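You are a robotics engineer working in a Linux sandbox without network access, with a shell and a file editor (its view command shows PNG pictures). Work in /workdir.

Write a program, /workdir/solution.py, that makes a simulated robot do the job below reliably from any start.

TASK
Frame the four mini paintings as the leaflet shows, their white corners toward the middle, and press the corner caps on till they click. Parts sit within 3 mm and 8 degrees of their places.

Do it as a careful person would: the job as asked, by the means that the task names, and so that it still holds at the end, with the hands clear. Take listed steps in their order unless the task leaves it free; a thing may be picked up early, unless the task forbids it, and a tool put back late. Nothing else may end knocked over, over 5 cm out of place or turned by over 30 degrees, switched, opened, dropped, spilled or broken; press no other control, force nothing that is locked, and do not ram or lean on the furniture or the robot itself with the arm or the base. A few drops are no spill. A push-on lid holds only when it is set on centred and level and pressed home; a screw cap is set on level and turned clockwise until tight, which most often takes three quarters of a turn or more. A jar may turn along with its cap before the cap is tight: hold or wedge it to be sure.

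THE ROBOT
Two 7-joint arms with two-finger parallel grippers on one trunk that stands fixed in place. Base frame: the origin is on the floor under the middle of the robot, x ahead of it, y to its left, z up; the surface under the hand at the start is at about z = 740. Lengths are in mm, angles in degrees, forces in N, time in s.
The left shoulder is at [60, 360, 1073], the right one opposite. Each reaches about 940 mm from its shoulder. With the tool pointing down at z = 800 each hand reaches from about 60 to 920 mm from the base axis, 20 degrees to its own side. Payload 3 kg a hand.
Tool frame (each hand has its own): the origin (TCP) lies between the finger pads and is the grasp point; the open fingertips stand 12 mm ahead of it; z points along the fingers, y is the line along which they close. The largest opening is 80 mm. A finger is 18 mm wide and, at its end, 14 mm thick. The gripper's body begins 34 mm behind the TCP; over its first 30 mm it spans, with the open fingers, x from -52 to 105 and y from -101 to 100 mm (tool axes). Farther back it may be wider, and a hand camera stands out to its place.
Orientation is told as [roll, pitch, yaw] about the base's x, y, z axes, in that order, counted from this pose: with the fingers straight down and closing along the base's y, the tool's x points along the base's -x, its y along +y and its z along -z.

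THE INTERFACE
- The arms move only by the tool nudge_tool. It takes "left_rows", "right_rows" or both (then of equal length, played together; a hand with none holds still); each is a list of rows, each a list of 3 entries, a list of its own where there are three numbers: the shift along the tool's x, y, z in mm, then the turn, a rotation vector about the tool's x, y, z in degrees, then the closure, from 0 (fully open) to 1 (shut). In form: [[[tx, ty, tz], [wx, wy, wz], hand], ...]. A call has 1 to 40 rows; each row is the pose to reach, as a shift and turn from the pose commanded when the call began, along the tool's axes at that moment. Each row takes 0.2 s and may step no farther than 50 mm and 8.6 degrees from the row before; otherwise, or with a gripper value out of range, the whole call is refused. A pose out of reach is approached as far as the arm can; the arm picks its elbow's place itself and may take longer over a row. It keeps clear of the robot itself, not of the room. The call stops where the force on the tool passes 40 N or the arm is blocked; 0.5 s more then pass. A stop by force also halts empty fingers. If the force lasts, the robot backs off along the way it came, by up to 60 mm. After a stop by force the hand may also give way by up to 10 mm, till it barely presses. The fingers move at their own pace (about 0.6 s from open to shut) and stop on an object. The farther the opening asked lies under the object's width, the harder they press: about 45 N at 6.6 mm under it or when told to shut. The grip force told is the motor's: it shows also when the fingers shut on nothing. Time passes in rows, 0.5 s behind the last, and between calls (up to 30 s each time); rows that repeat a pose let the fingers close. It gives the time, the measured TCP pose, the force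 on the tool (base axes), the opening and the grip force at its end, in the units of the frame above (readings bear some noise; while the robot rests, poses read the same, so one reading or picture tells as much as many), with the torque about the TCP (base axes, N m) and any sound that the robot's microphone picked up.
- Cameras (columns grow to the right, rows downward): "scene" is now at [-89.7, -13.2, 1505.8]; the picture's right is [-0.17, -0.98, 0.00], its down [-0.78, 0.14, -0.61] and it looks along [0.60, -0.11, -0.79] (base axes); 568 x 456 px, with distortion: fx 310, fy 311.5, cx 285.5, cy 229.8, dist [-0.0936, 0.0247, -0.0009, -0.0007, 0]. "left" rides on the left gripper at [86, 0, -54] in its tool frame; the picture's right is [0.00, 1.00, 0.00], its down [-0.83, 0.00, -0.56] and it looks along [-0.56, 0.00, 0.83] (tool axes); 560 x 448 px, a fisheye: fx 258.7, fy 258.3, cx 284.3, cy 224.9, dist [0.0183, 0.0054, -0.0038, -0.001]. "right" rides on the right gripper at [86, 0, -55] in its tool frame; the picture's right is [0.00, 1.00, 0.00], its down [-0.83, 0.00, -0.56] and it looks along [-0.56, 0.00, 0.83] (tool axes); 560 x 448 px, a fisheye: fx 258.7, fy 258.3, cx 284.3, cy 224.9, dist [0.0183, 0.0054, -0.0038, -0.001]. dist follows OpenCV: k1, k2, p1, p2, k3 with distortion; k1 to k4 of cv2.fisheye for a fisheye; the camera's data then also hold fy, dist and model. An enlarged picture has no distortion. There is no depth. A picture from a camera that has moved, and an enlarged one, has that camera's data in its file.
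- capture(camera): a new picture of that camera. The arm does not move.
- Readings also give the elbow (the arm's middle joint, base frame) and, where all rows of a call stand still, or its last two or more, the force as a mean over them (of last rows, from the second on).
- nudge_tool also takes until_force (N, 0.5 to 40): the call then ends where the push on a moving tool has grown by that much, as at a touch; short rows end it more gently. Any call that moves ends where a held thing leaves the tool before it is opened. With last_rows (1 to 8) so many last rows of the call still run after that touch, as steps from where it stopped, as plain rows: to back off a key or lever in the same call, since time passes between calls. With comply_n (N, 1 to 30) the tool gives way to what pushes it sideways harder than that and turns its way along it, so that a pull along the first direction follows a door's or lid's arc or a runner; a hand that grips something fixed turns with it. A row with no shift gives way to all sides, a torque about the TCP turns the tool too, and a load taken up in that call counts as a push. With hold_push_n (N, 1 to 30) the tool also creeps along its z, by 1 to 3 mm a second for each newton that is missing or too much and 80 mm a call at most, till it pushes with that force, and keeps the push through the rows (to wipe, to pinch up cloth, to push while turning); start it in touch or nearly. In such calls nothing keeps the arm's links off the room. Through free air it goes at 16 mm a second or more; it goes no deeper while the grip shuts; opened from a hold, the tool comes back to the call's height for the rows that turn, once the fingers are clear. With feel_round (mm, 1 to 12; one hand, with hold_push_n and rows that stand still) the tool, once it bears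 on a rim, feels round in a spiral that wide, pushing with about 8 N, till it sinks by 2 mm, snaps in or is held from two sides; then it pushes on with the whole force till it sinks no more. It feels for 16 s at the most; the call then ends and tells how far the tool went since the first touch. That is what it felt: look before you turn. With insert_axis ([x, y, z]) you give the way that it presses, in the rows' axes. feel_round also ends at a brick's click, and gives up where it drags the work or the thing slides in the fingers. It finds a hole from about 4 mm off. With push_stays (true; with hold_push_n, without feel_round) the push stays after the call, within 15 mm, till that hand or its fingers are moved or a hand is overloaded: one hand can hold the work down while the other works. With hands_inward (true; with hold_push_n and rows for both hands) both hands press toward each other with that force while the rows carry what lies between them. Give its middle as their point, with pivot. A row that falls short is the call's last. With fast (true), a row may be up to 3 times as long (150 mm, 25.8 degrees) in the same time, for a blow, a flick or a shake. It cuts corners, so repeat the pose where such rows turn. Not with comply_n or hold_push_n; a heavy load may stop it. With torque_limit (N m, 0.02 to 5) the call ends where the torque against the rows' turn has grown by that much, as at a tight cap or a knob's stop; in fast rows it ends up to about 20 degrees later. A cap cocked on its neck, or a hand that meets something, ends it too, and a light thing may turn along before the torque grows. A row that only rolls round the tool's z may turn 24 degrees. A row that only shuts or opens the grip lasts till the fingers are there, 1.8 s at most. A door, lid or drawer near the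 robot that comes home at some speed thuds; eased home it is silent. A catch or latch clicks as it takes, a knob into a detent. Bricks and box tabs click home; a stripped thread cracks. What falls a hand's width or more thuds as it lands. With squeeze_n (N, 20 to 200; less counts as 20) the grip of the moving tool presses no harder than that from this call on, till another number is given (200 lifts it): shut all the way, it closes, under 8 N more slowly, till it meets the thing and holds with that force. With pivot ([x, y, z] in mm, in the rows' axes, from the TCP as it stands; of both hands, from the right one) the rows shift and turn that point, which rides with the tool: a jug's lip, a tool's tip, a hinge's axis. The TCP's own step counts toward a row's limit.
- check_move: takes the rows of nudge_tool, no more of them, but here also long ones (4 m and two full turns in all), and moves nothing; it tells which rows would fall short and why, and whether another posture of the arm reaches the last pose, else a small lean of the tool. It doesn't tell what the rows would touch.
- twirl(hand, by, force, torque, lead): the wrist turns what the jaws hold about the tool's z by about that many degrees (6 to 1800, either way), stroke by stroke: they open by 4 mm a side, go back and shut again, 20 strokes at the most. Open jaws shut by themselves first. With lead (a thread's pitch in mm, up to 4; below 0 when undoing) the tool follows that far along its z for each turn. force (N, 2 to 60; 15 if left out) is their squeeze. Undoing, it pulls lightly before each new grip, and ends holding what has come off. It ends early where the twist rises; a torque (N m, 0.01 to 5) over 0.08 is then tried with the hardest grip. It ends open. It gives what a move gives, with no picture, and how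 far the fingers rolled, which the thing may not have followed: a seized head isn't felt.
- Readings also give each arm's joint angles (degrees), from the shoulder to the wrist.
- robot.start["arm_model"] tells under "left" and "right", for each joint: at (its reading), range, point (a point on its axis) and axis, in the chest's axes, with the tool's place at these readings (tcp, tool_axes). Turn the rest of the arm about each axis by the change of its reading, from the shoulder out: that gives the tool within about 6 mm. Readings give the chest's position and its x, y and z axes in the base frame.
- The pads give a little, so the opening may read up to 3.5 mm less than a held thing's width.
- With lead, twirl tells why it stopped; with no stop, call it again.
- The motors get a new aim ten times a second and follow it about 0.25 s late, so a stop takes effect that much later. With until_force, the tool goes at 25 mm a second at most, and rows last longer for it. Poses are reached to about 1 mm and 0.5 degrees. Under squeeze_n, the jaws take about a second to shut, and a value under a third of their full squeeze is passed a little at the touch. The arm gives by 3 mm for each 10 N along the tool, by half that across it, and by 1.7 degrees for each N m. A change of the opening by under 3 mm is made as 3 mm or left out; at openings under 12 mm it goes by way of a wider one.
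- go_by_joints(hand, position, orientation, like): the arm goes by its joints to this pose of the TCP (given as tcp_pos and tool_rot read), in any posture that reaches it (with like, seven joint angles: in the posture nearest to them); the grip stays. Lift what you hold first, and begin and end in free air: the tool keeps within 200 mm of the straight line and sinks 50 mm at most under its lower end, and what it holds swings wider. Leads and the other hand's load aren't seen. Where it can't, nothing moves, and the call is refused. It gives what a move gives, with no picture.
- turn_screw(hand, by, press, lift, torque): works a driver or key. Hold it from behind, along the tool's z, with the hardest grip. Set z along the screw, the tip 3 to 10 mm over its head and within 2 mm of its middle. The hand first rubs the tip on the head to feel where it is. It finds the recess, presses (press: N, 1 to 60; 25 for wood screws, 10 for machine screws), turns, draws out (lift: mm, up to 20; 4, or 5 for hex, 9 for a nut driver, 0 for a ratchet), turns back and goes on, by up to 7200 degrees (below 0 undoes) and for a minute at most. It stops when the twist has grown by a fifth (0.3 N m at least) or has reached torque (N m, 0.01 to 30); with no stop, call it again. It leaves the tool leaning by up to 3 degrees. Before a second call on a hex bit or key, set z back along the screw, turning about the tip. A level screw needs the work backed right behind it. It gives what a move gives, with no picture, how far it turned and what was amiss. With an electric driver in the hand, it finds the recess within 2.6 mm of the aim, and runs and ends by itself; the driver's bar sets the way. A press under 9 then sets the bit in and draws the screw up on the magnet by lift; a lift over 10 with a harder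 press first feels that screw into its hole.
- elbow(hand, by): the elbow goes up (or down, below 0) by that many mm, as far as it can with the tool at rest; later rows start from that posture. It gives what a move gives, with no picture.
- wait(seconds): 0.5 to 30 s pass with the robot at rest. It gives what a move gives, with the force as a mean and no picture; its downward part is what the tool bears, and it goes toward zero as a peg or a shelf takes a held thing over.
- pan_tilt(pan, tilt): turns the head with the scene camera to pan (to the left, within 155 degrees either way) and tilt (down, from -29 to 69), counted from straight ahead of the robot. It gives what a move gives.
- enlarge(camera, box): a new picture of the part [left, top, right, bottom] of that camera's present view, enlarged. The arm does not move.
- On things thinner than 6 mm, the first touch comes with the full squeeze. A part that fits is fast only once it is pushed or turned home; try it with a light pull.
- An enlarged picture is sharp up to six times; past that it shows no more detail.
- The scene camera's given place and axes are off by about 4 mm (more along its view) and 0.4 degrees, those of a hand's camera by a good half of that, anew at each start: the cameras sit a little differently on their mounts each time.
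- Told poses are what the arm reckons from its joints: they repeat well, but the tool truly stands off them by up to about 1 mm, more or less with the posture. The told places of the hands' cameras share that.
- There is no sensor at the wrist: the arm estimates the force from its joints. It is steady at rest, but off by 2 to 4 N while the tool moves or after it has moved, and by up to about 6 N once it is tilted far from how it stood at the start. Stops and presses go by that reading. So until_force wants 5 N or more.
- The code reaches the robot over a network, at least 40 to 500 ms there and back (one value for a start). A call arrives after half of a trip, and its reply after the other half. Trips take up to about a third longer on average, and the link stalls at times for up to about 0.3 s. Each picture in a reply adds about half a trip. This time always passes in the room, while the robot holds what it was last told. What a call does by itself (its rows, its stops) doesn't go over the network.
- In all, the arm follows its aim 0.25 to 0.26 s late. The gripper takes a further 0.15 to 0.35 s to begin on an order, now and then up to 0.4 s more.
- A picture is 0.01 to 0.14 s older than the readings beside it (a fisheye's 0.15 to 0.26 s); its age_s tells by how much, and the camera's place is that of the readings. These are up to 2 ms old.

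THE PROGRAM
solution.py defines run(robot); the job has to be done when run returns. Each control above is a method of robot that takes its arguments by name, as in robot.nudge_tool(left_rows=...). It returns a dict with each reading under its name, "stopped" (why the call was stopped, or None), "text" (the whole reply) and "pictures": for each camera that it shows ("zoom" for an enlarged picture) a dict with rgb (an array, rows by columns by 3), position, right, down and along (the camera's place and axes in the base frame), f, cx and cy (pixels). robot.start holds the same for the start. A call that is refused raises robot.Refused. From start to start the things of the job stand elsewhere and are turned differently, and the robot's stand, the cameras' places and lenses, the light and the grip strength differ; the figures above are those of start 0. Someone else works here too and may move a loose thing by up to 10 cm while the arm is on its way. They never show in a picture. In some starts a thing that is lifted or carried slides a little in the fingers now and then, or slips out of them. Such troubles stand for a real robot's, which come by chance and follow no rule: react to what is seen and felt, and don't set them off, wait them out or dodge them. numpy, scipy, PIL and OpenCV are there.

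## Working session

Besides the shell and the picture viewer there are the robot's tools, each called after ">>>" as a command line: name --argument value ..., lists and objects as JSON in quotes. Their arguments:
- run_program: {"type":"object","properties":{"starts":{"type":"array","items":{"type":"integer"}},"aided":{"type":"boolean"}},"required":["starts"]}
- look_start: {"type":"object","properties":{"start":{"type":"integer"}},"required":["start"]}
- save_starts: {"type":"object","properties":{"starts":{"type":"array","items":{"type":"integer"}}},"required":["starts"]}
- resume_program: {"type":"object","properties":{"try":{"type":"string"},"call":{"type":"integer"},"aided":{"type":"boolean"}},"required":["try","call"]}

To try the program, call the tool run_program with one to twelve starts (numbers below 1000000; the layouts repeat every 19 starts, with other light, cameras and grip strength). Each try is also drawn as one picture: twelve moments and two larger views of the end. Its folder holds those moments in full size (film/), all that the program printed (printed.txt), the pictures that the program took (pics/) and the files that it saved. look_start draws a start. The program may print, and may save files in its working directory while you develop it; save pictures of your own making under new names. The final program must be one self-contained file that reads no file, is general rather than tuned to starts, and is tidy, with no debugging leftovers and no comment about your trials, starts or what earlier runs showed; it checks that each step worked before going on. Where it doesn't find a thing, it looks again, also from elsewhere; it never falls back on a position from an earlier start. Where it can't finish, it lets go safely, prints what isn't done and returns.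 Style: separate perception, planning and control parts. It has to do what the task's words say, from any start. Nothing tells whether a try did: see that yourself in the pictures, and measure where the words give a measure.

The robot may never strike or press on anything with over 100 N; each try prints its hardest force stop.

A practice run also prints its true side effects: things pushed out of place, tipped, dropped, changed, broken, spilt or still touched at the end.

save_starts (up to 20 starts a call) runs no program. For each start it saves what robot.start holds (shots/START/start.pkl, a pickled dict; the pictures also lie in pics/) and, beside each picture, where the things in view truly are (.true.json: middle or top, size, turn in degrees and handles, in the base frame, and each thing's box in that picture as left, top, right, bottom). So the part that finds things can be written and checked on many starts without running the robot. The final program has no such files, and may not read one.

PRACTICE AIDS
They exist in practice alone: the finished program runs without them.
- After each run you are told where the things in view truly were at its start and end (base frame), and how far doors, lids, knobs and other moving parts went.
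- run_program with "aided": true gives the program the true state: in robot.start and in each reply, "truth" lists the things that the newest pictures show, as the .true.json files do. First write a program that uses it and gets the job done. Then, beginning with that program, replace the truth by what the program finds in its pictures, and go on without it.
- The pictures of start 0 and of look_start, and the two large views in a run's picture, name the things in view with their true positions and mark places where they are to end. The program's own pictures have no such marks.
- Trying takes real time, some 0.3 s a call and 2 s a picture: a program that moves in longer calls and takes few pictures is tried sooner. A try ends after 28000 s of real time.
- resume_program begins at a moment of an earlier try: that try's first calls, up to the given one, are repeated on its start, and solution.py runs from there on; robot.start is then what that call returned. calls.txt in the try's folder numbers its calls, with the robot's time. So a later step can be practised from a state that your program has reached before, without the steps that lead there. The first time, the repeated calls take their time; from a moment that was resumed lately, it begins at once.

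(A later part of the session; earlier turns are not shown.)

View /workdir/v/a.png

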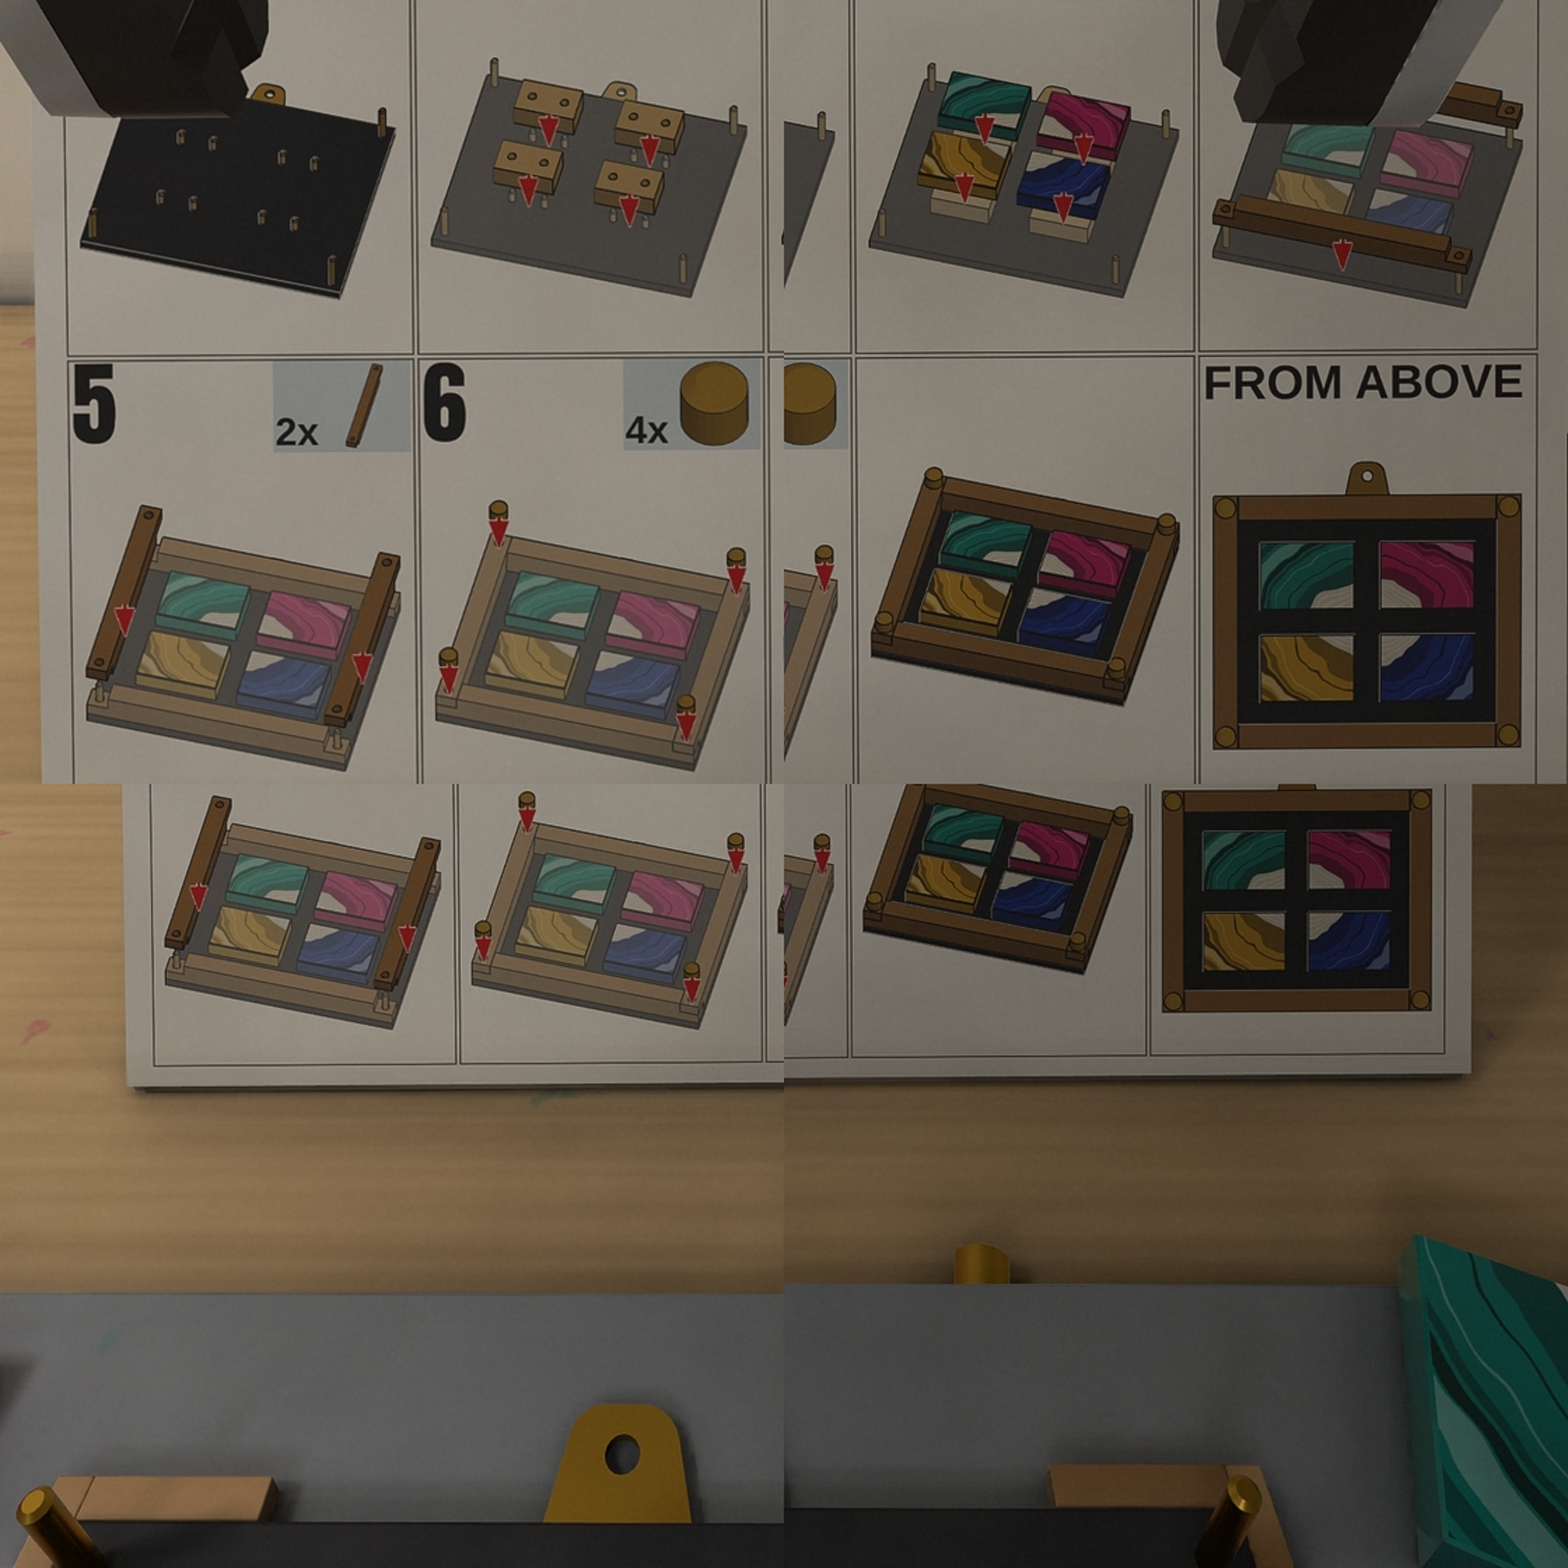

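View /workdir/v/b.png

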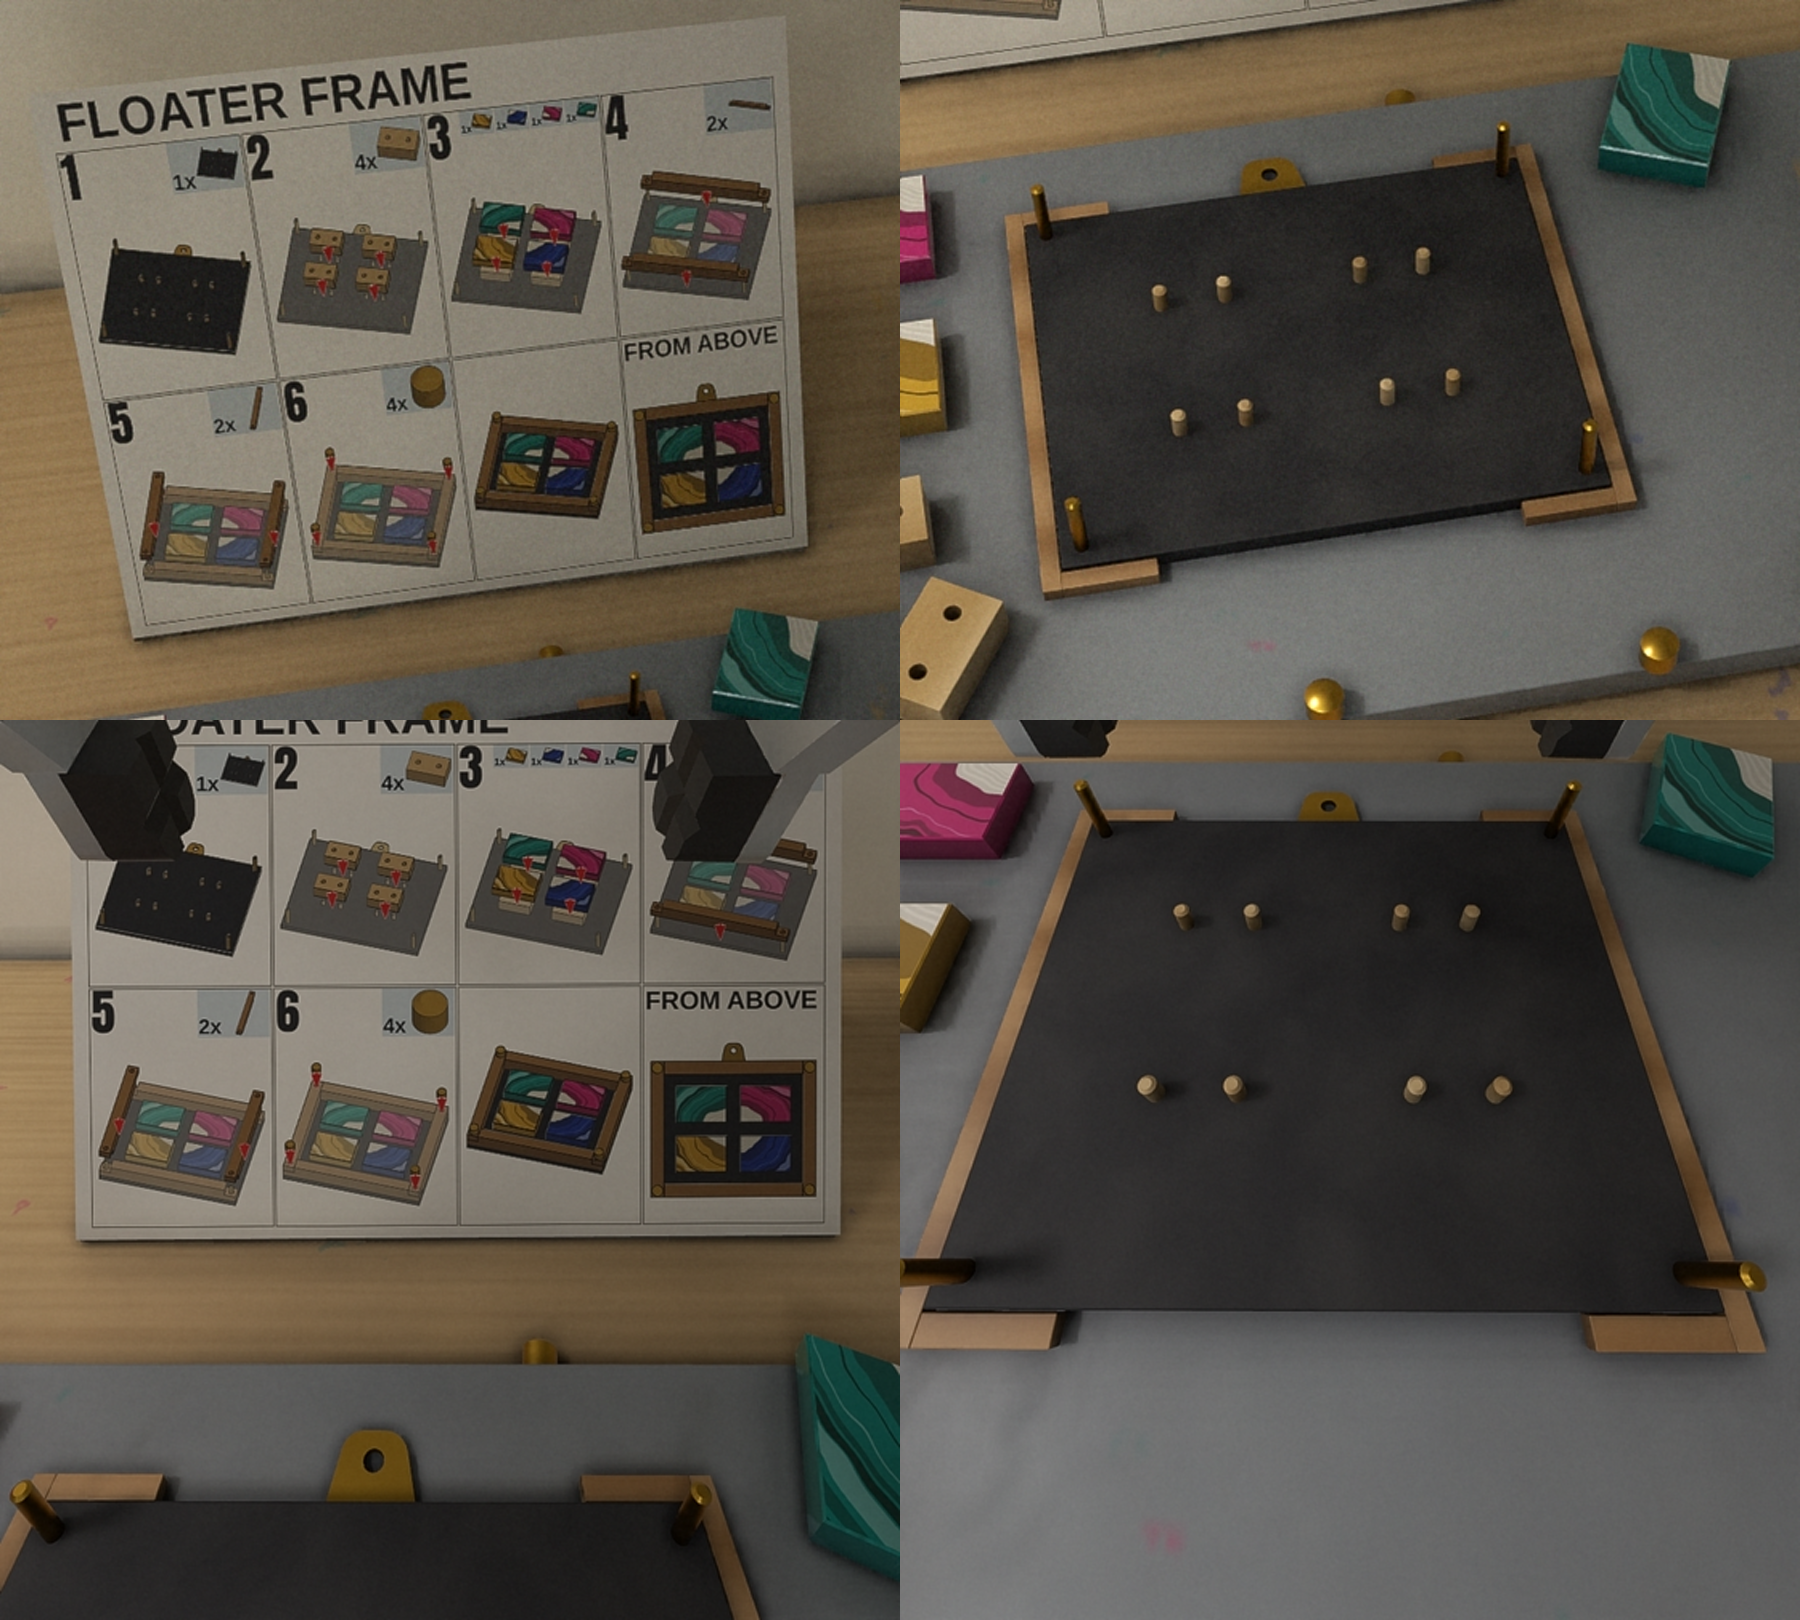

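```bash
cd /workdir; mkdir -p dev; cat > dev/base.py <<'EOF'
import numpy as np, cv2, pickle, time, os
from scipy.spatial.transform import Rotation as Rot
R0=np.diag([-1.,1,-1])
LOG=open('log.txt','w')
def log(*a):
    print(*a,file=LOG); LOG.flush()
def Rof(rpy): return Rot.from_euler('xyz',rpy,degrees=True).as_matrix()@R0
def Raxes(z,y):
    z=np.array(z,float); z/=np.linalg.norm(z); y=np.array(y,float); y-=z*(y@z); y/=np.linalg.norm(y)
    return np.c_[np.cross(y,z),y,z]
class Arm:
    def __init__(s,robot,side):
        s.r=robot; s.side=side; s.g=0
        s.upd(robot.start)
    def upd(s,o):
        s.p=np.array(o[s.side+'_tcp_pos']); s.R=Rof(o[s.side+'_tool_rot']); s.o=o
    def brief(s,tag=''):
        o=s.o; k=s.side
        log(tag,k,o['clock'],o[k+'_tcp_pos'],o[k+'_tool_rot'],'F',o[k+'_contact_force'],'gap',o[k+'_finger_gap'],o[k+'_finger_force'],'q',o[k+'_joint angles'],o['stopped'],[l for l in o['text'].split('\n') if not l.startswith(('left','right','chest','head','clock'))])
    def go(s,p=None,R=None,g=None,step=40,hold=1,**kw):
        R=s.R if R is None else R; g=s.g if g is None else g; p=s.p if p is None else p
        d=s.R.T@(np.array(p)-s.p); w=Rot.from_matrix(s.R.T@R).as_rotvec(degrees=True)
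        n=int(max(1,np.ceil(np.linalg.norm(d)/step),np.ceil(np.linalg.norm(w)/8)))
        rows=[[list(d*(i+1)/n),list(w*(i+1)/n),g] for i in range(n)]
        rows+= [rows[-1]]*hold
        t=time.time()
        out=s.r.nudge_tool(**{s.side+'_rows':rows},**kw)
        s.g=g; s.upd(out); s.brief('go %s %.1fs'%(np.round(p,1),time.time()-t))
        return out
    def grip(s,g,**kw):
        out=s.r.nudge_tool(**{s.side+'_rows':[[[0,0,0],[0,0,0],g]]*2},**kw); s.g=g; s.upd(out); s.brief('grip'); return out
def save(name,out,cam):
    p=dict(out['pictures'][cam])
    cv2.imwrite(name+'.png',p['rgb'][...,::-1]); p['read']={k:v for k,v in out.items() if k not in('pictures','text')}
    pickle.dump(p,open(name+'.pkl','wb'))
def project(c,P):
    P=np.atleast_2d(P)-c['position']; x=P@c['right']; y=P@c['down']; z=P@c['along']
    if c.get('model')=='fisheye':
        r=np.hypot(x,y)+1e-9; th=np.arctan2(r,z); k=c['dist']; t=th*(1+k[0]*th**2+k[1]*th**4+k[2]*th**6+k[3]*th**8)
        u,v=x/r*t,y/r*t
    else:
        u,v=x/z,y/z
        if 'dist' in c:
            k=c['dist']; r2=u*u+v*v; f=1+k[0]*r2+k[1]*r2*r2
            u,v=u*f+2*k[2]*u*v+k[3]*(r2+2*u*u),v*f+k[2]*(r2+2*v*v)+2*k[3]*u*v
    return np.c_[c['cx']+c['f']*u,c['cy']+c.get('fy',c['f'])*v]
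def zoom(robot,cam,name,P,rad,c=None):
    if c is None: c=robot.capture(camera=cam)['pictures'][cam]
    uv=project(c,P)[0]; h=max(40,c['f']*rad/np.linalg.norm(np.array(P)-c['position']))
    H,W=c['rgb'].shape[:2]
    box=[max(0,uv[0]-h),max(0,uv[1]-h),min(W,uv[0]+h),min(H,uv[1]+h)]
    t=time.time()
    o=robot.enlarge(camera=cam,box=[int(b) for b in box]); save(name,o,'zoom'); log(name,box,o['text'],time.time()-t)
    return c
EOF
cat > dev/e2.py <<'EOF'
def run(robot):
    log(os.getcwd(),os.cpu_count())
    t=time.time(); a=np.random.rand(1000,1000); a@a; log('matmul',time.time()-t)
    L=Arm(robot,'left'); R=Arm(robot,'right')
    # hand shape
    R.go([450,-250,1000],Raxes([0,1,-0.2],[1,0,0]))
    c=robot.capture(camera='right'); save('r_full',c,'right'); c=c['pictures']['right']
    L.go([450,100,1000],Rof([0,0,0]))
    zoom(robot,'right','hand_a',L.p+[0,0,60],170)
    L.go(None,Rof([0,0,90]))
    zoom(robot,'right','hand_b',L.p+[0,0,60],170)
    zoom(robot,'right','hand_c',L.p+[0,0,10],70)
    L.grip(1)
    zoom(robot,'right','hand_d',L.p+[0,0,10],70)
    L.go(None,Rof([0,0,0]))
    zoom(robot,'right','hand_e',L.p+[0,0,10],70)
    L.grip(0)
    # painting
    L.go([515,110,860],Rof([0,0,0])); L.go([515,110,860]); L.go([515,110,860])
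    zoom(robot,'left','gold_0',[515,110,770],70)
    L.go([515,110,774],step=15); L.grip(1,squeeze_n=30)
    L.go([515,110,860]); 
    o=robot.capture(camera='left'); save('gold_held',o,'left')
    zoom(robot,'left','gold_held_z',L.p,60,o['pictures']['left'])
    L.go([450,0,1050],Raxes([0,-1,-0.3],[1,0,0]))
    zoom(robot,'right','gold_under',L.p,60)
    L.go([515,110,860],Rof([0,0,0])); L.go([515,110,776],step=15); L.go([515,110,770],until_force=6); L.grip(0); L.go([515,110,860])
    # spacer
    L.go([438,110,860],Rof([0,0,3]),g=0.15)
    zoom(robot,'left','sp_0',[438,110,770],50)
    L.go([438,110,776],step=15); L.grip(1); L.go([438,110,860])
    zoom(robot,'left','sp_held_z',L.p,60)
    L.go([450,0,1050],Raxes([0,-1,-0.3],[1,0,0]))
    zoom(robot,'right','sp_under',L.p,50)
    L.go([438,110,860],Rof([0,0,3])); L.go([438,110,778],step=15); L.go([438,110,772],until_force=6); L.grip(0.15); L.go([438,110,860])
    # cap
    L.go([330,-61,840],Rof([0,0,0]),g=0.5)
    zoom(robot,'left','cap_0',[330,-61,765],25)
    L.go([330,-61,773],step=15); L.grip(1); L.go([330,-61,860])
    zoom(robot,'left','cap_held_z',L.p,30)
    L.go([450,-50,1050],Raxes([0,-1,-0.3],[1,0,0]))
    zoom(robot,'right','cap_under',L.p+L.R[:,2]*8,20)
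    L.go([330,-61,860],Rof([0,0,0])); L.go([330,-61,776],step=15); L.go([330,-61,770],until_force=6); L.grip(0.5); L.go([330,-61,860])
    # rail
    L.go([485,190,860],Rof([0,0,0]),g=0.5)
    o=robot.capture(camera='left'); save('rail_0',o,'left')
    L.go([485,190,778],step=15); L.grip(1); L.go([485,190,860])
    o=robot.capture(camera='left'); save('rail_held',o,'left')
    L.go([450,0,1050],Raxes([0,-1,-0.3],[1,0,0]))
    zoom(robot,'right','rail_under',L.p,130)
    zoom(robot,'right','rail_under2',L.p+L.R[:,0]*100,30)
    L.go([485,190,860],Rof([0,0,0])); L.go([485,190,781],step=15); L.go([485,190,774],until_force=6); L.grip(0.5); L.go([485,190,860])
    L.go([420,190,840]); zoom(robot,'left','rail_end',[381,190,770],30)
    L.go([400,130,840],Rof([0,0,90])); zoom(robot,'left','rail_end2',[381,190,770],40)
EOF
cat dev/base.py dev/e2.py > solution.py
```

```text
(no output)
```

>>> run_program --starts '[0]' --aided true

```text
start 0: the program ran to its end; ended at 141 s after 89 calls; force stops 0; side effects: none; picture: runs/003_start0/film.png
truly, at the start (base frame, mm): spacer block middle [438.0, 110.0, 768.0], turned -87.0 degrees; teal mini painting middle [607.0, -267.0, 766.0], turned -24.0 degrees; spacer block middle [342.0, -362.0, 768.0], turned -161.0 degrees; pink mini painting middle [600.0, 110.0, 766.0], turned 90.0 degrees; spacer block middle [375.0, 83.0, 768.0], turned 149.0 degrees; blue mini painting middle [496.0, -461.0, 757.0], turned 179.0 degrees; spacer block middle [356.0, -295.0, 768.0], turned -42.0 degrees; gold mini painting middle [515.0, 110.0, 766.0], turned -90.0 degrees; long rail middle [485.0, 190.0, 770.0], turned 0.0 degrees; short rail middle [485.0, -350.0, 770.0], turned 0.0 degrees; long rail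 middle [485.0, 245.0, 770.0], turned 0.0 degrees; short rail middle [485.0, -405.0, 770.0], turned 0.0 degrees; corner cap middle [457.0, 287.0, 747.0], turned -4.0 degrees; corner cap middle [653.0, -149.0, 747.0], turned -91.0 degrees; corner cap middle [329.0, -193.0, 765.0], turned 81.0 degrees; corner cap middle [330.0, -61.0, 765.0], turned -80.0 degrees
truly, at the end (base frame, mm): spacer block middle [437.0, 110.0, 768.0], turned -87.0 degrees; teal mini painting middle [607.0, -267.0, 766.0], turned -24.0 degrees; spacer block middle [342.0, -362.0, 768.0], turned -161.0 degrees; pink mini painting middle [600.0, 110.0, 766.0], turned 90.0 degrees; spacer block middle [375.0, 83.0, 768.0], turned 149.0 degrees; blue mini painting middle [496.0, -461.0, 757.0], turned 179.0 degrees; spacer block middle [356.0, -295.0, 768.0], turned -42.0 degrees; gold mini painting middle [516.0, 110.0, 766.0], turned -90.0 degrees; long rail middle [485.0, 190.0, 770.0], turned 0.0 degrees; short rail middle [485.0, -350.0, 770.0], turned 0.0 degrees; long rail middle [485.0, 245.0, 770.0], turned 0.0 degrees; short rail middle [485.0, -405.0, 770.0], turned 0.0 degrees; corner cap middle [329.0, -193.0, 765.0], turned 81.0 degrees; corner cap middle [330.0, -61.0, 765.0], turned -80.0 degrees; framing board middle [485.0, -80.0, 752.0], turned -90.0 degrees; frame back panel middle [512.0, -80.0, 778.0], turned -90.0 degrees
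```

```bash
cd /workdir; cut -c1-210 runs/003_start0/log.txt | head -60; cat > dev/mont.py <<'EOF'
import sys,cv2,numpy as np
out,cols,size=sys.argv[1],int(sys.argv[2]),int(sys.argv[3])
ims=[]
for f in sys.argv[4:]:
    im=cv2.imread(f); s=size/max(im.shape[:2]); im=cv2.resize(im,None,fx=s,fy=s,interpolation=cv2.INTER_CUBIC if s>1 else cv2.INTER_AREA)
    im=(255*(im/255.)**0.7).astype(np.uint8)
    c=np.zeros((size,size,3),np.uint8); c[:im.shape[0],:im.shape[1]]=im[:size,:size]
    cv2.putText(c,'/'.join(f.split('/')[-1:]),(4,14),0,0.5,(0,255,255),1); ims.append(c)
while len(ims)%cols: ims.append(np.zeros_like(ims[0]))
cv2.imwrite(out,np.vstack([np.hstack(ims[i:i+cols]) for i in range(0,len(ims),cols)]))
EOF
cd runs/003_start0; python3 ../../dev/mont.py ../../v/a.png 3 560 r_full.png hand_[a-e].png;  python3 ../../dev/mont.py ../../v/b.png 4 450 gold*.png sp*.png cap*.png rail*.png
```

```text
/workdir/runs/003_start0 2
matmul 0.043604373931884766
go [ 450 -250 1000] 2.4s right 4.0 [450.3, -250.7, 1000.3] [-0.7, 78.6, -90.9] F [-0.5, 0.2, -1.9] gap 80.1 0.1 q [-0.5, -1.7, -12.5, 148.6, 73.0, 87.0, 32.4] None []
go [ 450  100 1000] 1.5s left 6.7 [449.7, 100.0, 999.8] [0.0, 0.0, 0.0] F [0.0, 0.8, 2.0] gap 80.1 0.1 q [18.4, -8.4, 15.2, 139.3, 2.9, 48.8, 31.6] None []
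hand_a [np.float64(171.10154168089093), 0, np.float64(397.23263780088973), np.float64(153.5260132348447)] 1.70 times; it has an f, cx and cy of its own 1.3792920112609863
go [449.7 100.  999.8] 2.7s left 11.4 [450.0, 99.7, 1000.2] [0.2, 0.1, 89.9] F [0.8, 0.5, -1.1] gap 80.1 0.0 q [1.6, -9.5, 31.8, 139.1, 6.8, 49.3, 118.5] None []
hand_b [np.float64(171.1210308648906), 0, np.float64(397.55749702069227), np.float64(153.4853642207426)] 1.70 times; it has an f, cx and cy of its own 1.5659348964691162
hand_c [np.float64(238.69659047607058), np.float64(27.9719387330626), np.float64(330.123974242008), np.float64(119.39932249900004)] 4.12 times; it has an f, cx and cy of its own 1.0300166606903076
grip left 15.6 [450.0, 99.9, 1000.1] [0.1, 0.1, 89.9] F [0.6, 0.7, -1.3] gap 0.0 34.1 q [1.6, -9.5, 31.8, 139.1, 6.8, 49.3, 118.5] None []
hand_d [np.float64(238.72473337342137), np.float64(27.944551543949913), np.float64(330.10704461618536), np.float64(119.32686278671393)] 4.12 times; it has an f, cx and cy of its own 1.0152959823608398
go [ 450.    99.9 1000.1] 2.5s left 20.2 [450.0, 99.5, 999.7] [0.3, -0.2, 0.1] F [-0.3, 0.0, 0.1] gap 0.0 34.7 q [9.6, -8.9, 24.1, 139.2, 4.3, 48.9, 30.7] None []
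hand_e [np.float64(238.69326766309484), np.float64(28.293753864367247), np.float64(330.141023463), np.float64(119.74150966427239)] 4.18 times; it has an f, cx and cy of its own 1.2122917175292969
grip left 23.4 [450.0, 99.6, 999.8] [0.3, -0.3, 0.2] F [-0.4, 0.0, 0.1] gap 79.7 0.1 q [9.6, -8.9, 24.1, 139.2, 4.3, 48.9, 30.8] None []
go [515 110 860] 1.2s left 25.2 [514.3, 110.0, 859.9] [-0.1, 0.0, 0.1] F [1.3, -0.5, -0.2] gap 79.7 0.0 q [8.3, 16.6, 19.6, 133.7, -10.5, 31.1, 36.4] None []
go [515 110 860] 0.8s left 26.6 [515.1, 109.8, 859.9] [-0.1, 0.0, 0.2] F [0.8, -0.9, -0.5] gap 79.7 0.0 q [8.4, 16.7, 19.6, 133.6, -10.6, 31.1, 36.4] None []
go [515 110 860] 1.5s left 27.9 [515.1, 109.8, 860.0] [-0.1, 0.0, 0.2] F [0.8, -0.9, -0.5] gap 79.7 0.0 q [8.4, 16.6, 19.6, 133.6, -10.6, 31.1, 36.4] None []
gold_0 [np.float64(177.92841363081664), np.float64(102.67957546025046), np.float64(391.98091794494314), np.float64(316.7320797743769)] 2.28 times; it has an f, cx and cy of its own 1.066880226135254
go [515 110 774] 1.8s left 31.3 [514.7, 109.9, 773.8] [-0.1, 0.0, 0.2] F [0.2, 0.1, -0.1] gap 79.7 0.0 q [13.1, 29.1, 13.4, 131.3, -17.9, 21.1, 41.7] None []
grip left 33.6 [514.8, 110.0, 774.0] [-0.1, 0.0, -0.4] F [0.3, 0.7, -0.5] gap 69.5 26.2 q [13.0, 29.0, 13.4, 131.4, -18.0, 21.1, 41.3] None []
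go [515 110 860] 3.7s left 35.3 [515.1, 110.6, 859.7] [-0.1, 0.2, -0.3] F [-0.5, -1.4, -1.2] gap 69.5 26.9 q [8.5, 16.6, 19.4, 133.5, -10.1, 31.3, 35.5] None []
gold_held_z [np.float64(135.37727986265503), np.float64(179.38889215619724), np.float64(435.7514395266141), 448] 1.19 times; it has an f, cx and cy of its own 1.713585615158081
go [ 450    0 1050] 5.7s left 40.4 [450.1, 0.1, 1050.5] [-0.1, -73.2, -89.8] F [-0.4, -1.9, 2.0] gap 69.5 26.5 q [-60.2, 65.0, 98.1, 149.0, 33.1, 2.3, -103.7] None []
gold_under [np.float64(231.22486267149762), np.float64(3.8075824587648412), np.float64(338.01677107754847), np.float64(110.59949086481566)] 3.19 times; it has an f, cx and cy of its own 1.4690723419189453
go [515 110 860] 4.8s left 45.5 [515.1, 108.9, 859.9] [-0.2, -0.1, 0.0] F [-0.3, 0.0, 0.6] gap 69.4 26.1 q [10.2, 16.5, 17.9, 133.6, -9.6, 30.9, 35.7] None []
go [515 110 776] 3.7s left 47.8 [514.6, 109.7, 775.6] [-0.2, -0.1, -0.1] F [-0.3, -0.7, 0.3] gap 69.4 25.7 q [14.3, 28.6, 12.3, 131.6, -16.3, 20.9, 40.4] None []
go [515 110 770] 2.5s left 49.1 [515.6, 109.6, 774.1] [-0.1, -0.1, -0.1] F [-1.1, -0.2, 0.8] gap 69.4 25.9 q [14.5, 28.9, 12.1, 131.3, -16.4, 20.9, 40.4] stopped in row 2 (left hand): the force on the tool chan
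grip left 50.6 [515.6, 109.6, 774.0] [-0.1, -0.1, 0.0] F [-0.9, -0.6, -0.1] gap 80.1 0.1 q [14.4, 28.9, 12.2, 131.3, -16.3, 20.9, 40.4] None []
go [515 110 860] 1.5s left 52.3 [515.0, 110.4, 860.3] [-0.2, -0.1, 0.0] F [-0.3, 0.0, -0.7] gap 80.1 0.1 q [10.4, 16.3, 17.5, 133.8, -9.3, 30.8, 35.3] None []
go [438 110 860] 0.9s left 53.8 [437.6, 109.9, 859.6] [-0.2, 0.1, 2.8] F [1.2, 0.2, 0.1] gap 68.0 0.1 q [12.5, 7.9, 20.1, 146.6, -5.7, 26.1, 40.3] None []
sp_0 [np.float64(208.457705737023), np.float64(134.2383322317889), np.float64(360.99610587627893), np.float64(286.7767323710448)] 3.44 times; it has an f, cx and cy of its own 1.0290162563323975
go [438 110 776] 1.7s left 57.3 [438.7, 110.0, 775.8] [-0.2, 0.2, 2.8] F [0.2, 0.8, 0.6] gap 68.0 0.0 q [18.1, 22.5, 12.0, 143.9, -17.1, 14.8, 48.6] None []
grip left 59.4 [438.7, 109.9, 776.1] [-0.1, 0.1, 2.8] F [0.1, 0.8, -0.4] gap 51.3 26.4 q [18.3, 22.4, 11.9, 143.9, -17.2, 14.9, 48.7] None []
go [438 110 860] 1.7s left 61.1 [437.3, 110.2, 859.7] [-0.1, 0.1, 2.8] F [-2.1, 0.3, 0.4] gap 51.3 25.6 q [12.5, 7.9, 20.1, 146.5, -5.8, 26.2, 40.4] None []
sp_held_z [np.float64(134.39892761199192), np.float64(178.60432767397728), np.float64(435.23293691757203), 448] 1.19 times; it has an f, cx and cy of its own 1.2541890144348145
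go [ 450    0 1050] 4.4s left 66.4 [451.1, -0.2, 1050.6] [0.9, -73.2, -90.8] F [-0.9, -0.6, 0.8] gap 51.3 26.4 q [6.8, -5.7, 21.5, 142.4, 100.5, 60.1, -135.4] None []
sp_under [np.float64(241.08325928496674), np.float64(12.6306530631852), np.float64(330.1404727801813), np.float64(101.68786655839978)] 3.90 times; it has an f, cx and cy of its own 1.194742202758789
go [438 110 860] 4.7s left 71.7 [436.7, 110.5, 859.7] [0.1, 0.3, 3.2] F [0.9, -0.4, 0.2] gap 51.3 26.7 q [11.9, 7.9, 20.7, 146.5, -6.1, 26.5, 41.0] None []
go [438 110 778] 3.1s left 73.9 [438.0, 109.4, 777.7] [0.1, 0.3, 3.2] F [1.9, 0.1, 0.8] gap 51.3 26.2 q [15.7, 22.4, 14.1, 143.7, -20.0, 15.6, 51.2] None []
go [438 110 772] 1.8s left 75.3 [438.2, 109.7, 775.8] [0.1, 0.3, 3.2] F [1.8, -0.4, 1.6] gap 51.3 26.3 q [15.9, 22.7, 13.9, 143.6, -20.1, 15.4, 51.4] stopped in row 2 (left hand): the force on the tool changed 
grip left 76.8 [438.2, 109.6, 775.8] [0.1, 0.3, 3.2] F [2.3, -0.5, 0.8] gap 68.3 0.1 q [15.9, 22.7, 13.8, 143.6, -20.1, 15.4, 51.4] None []
go [438 110 860] 1.6s left 78.5 [437.9, 110.3, 859.8] [0.1, 0.2, 3.2] F [-1.3, 0.3, 0.5] gap 68.3 0.1 q [9.2, 8.1, 23.2, 146.4, -7.0, 26.5, 41.6] None []
go [330 -61 840] 1.8s left 80.8 [329.7, -61.4, 840.0] [0.1, -0.2, 0.1] F [-0.2, -0.7, -0.2] gap 40.5 0.1 q [29.6, 18.1, 25.9, 136.9, -17.4, 27.8, 70.0] None []
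cap_0 [np.float64(243.6939312184639), np.float64(180.98020701587046), np.float64(325.9904686820593), np.float64(263.27674447946583)] 6.63 times; it has an f, cx and cy of its own 1.202878713607788
go [330 -61 773] 1.4s left 84.0 [330.1, -60.3, 773.0] [0.0, -0.2, 0.1] F [1.0, -1.0, -0.3] gap 40.5 0.2 q [35.4, 28.2, 18.2, 134.5, -25.8, 20.2, 76.1] None []
grip left 86.5 [330.2, -60.3, 773.1] [0.0, -0.2, 0.1] F [1.2, -1.3, -0.4] gap 14.1 26.4 q [35.4, 28.2, 18.2, 134.5, -25.8, 20.3, 76.1] None []
go [330 -61 860] 2.9s left 88.2 [330.2, -61.4, 860.4] [0.0, 0.2, 0.1] F [0.6, 0.8, -1.1] gap 14.1 25.9 q [28.2, 15.1, 27.7, 137.1, -13.6, 30.2, 67.0] None []
cap_held_z [np.float64(209.3325226588672), np.float64(254.31410439834755), np.float64(359.7205083690375), np.float64(404.70209010851784)] 2.94 times; it has an f, cx and cy of its own 1.3005304336547852
go [ 450  -50 1050] 5.1s left 93.5 [449.8, -50.2, 1050.1] [0.6, -73.5, -90.3] F [-0.2, 0.6, 2.9] gap 13.9 26.0 q [-49.4, 82.6, 81.9, 137.8, -74.2, 5.9, -17.3] None []
cap_under [np.float64(244.51770211194435), np.float64(30.033415392519828), np.float64(324.51770211194435), np.float64(110.03341539251983)] 4.71 times; it has an f, cx and cy of its own 1.6152713298797607
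go [330 -61 860] 4.8s left 98.7 [328.8, -59.9, 859.9] [0.3, -0.3, -0.6] F [0.5, -1.5, 0.7] gap 13.9 25.8 q [32.7, 14.3, 23.6, 137.6, -12.2, 29.9, 65.6] None []
go [330 -61 776] 2.5s left 101.0 [330.3, -60.7, 776.0] [0.3, -0.3, -0.6] F [-0.5, 0.0, 1.2] gap 13.9 25.2 q [36.8, 27.5, 17.2, 134.7, -24.1, 20.5, 74.2] None []
go [330 -61 770] 2.6s left 102.4 [330.7, -60.5, 773.2] [0.2, -0.3, -0.6] F [-1.1, 0.1, 1.9] gap 13.9 25.1 q [37.0, 28.0, 16.8, 134.5, -24.3, 20.2, 74.4] stopped in row 2 (left hand): the force on the tool chang
grip left 104.1 [330.7, -60.5, 773.2] [0.2, -0.3, -0.6] F [-0.9, -0.3, 1.4] gap 40.0 0.1 q [37.0, 28.0, 16.8, 134.5, -24.3, 20.2, 74.4] None []
go [330 -61 860] 1.3s left 105.8 [329.5, -61.2, 859.6] [0.2, -0.3, -0.6] F [-1.1, 1.7, 0.7] gap 40.0 0.0 q [30.9, 14.9, 25.3, 137.2, -13.4, 30.0, 66.5] None []
go [485 190 860] 1.9s left 108.5 [485.4, 190.1, 860.8] [0.0, -0.2, -0.3] F [0.1, 0.5, -0.2] gap 40.0 0.0 q [6.5, 8.1, 14.6, 145.7, -4.8, 26.3, 24.9] None []
go [485 190 778] 1.6s left 111.3 [485.1, 190.2, 778.1] [0.0, -0.1, -0.2] F [-2.2, 0.7, 0.5] gap 40.0 0.1 q [10.6, 22.1, 8.8, 143.5, -13.3, 14.9, 31.4] None []
grip left 113.8 [485.1, 190.1, 778.2] [0.0, -0.1, -0.2] F [-2.6, 0.2, 1.8] gap 17.7 26.7 q [10.6, 22.1, 8.8, 143.6, -13.3, 14.9, 31.4] None []
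go [485 190 860] 2.4s left 115.5 [484.7, 189.3, 859.7] [0.1, -0.1, -0.2] F [1.6, -1.7, -1.3] gap 17.7 26.9 q [6.5, 8.3, 14.7, 145.7, -4.9, 26.3, 25.3] None []
go [ 450    0 1050] 4.9s left 120.0 [451.6, 1.0, 1050.5] [-0.6, -73.4, -89.2] F [-1.8, 1.1, 0.4] gap 17.7 26.2 q [6.9, -5.6, 21.2, 142.4, 100.5, 60.3, -135.1] None []
rail_under [np.float64(170.66283064642482), 0, np.float64(401.26795355569493), np.float64(172.3143201490883)] 1.66 times; it has an f, cx and cy of its own 1.5950462818145752
```

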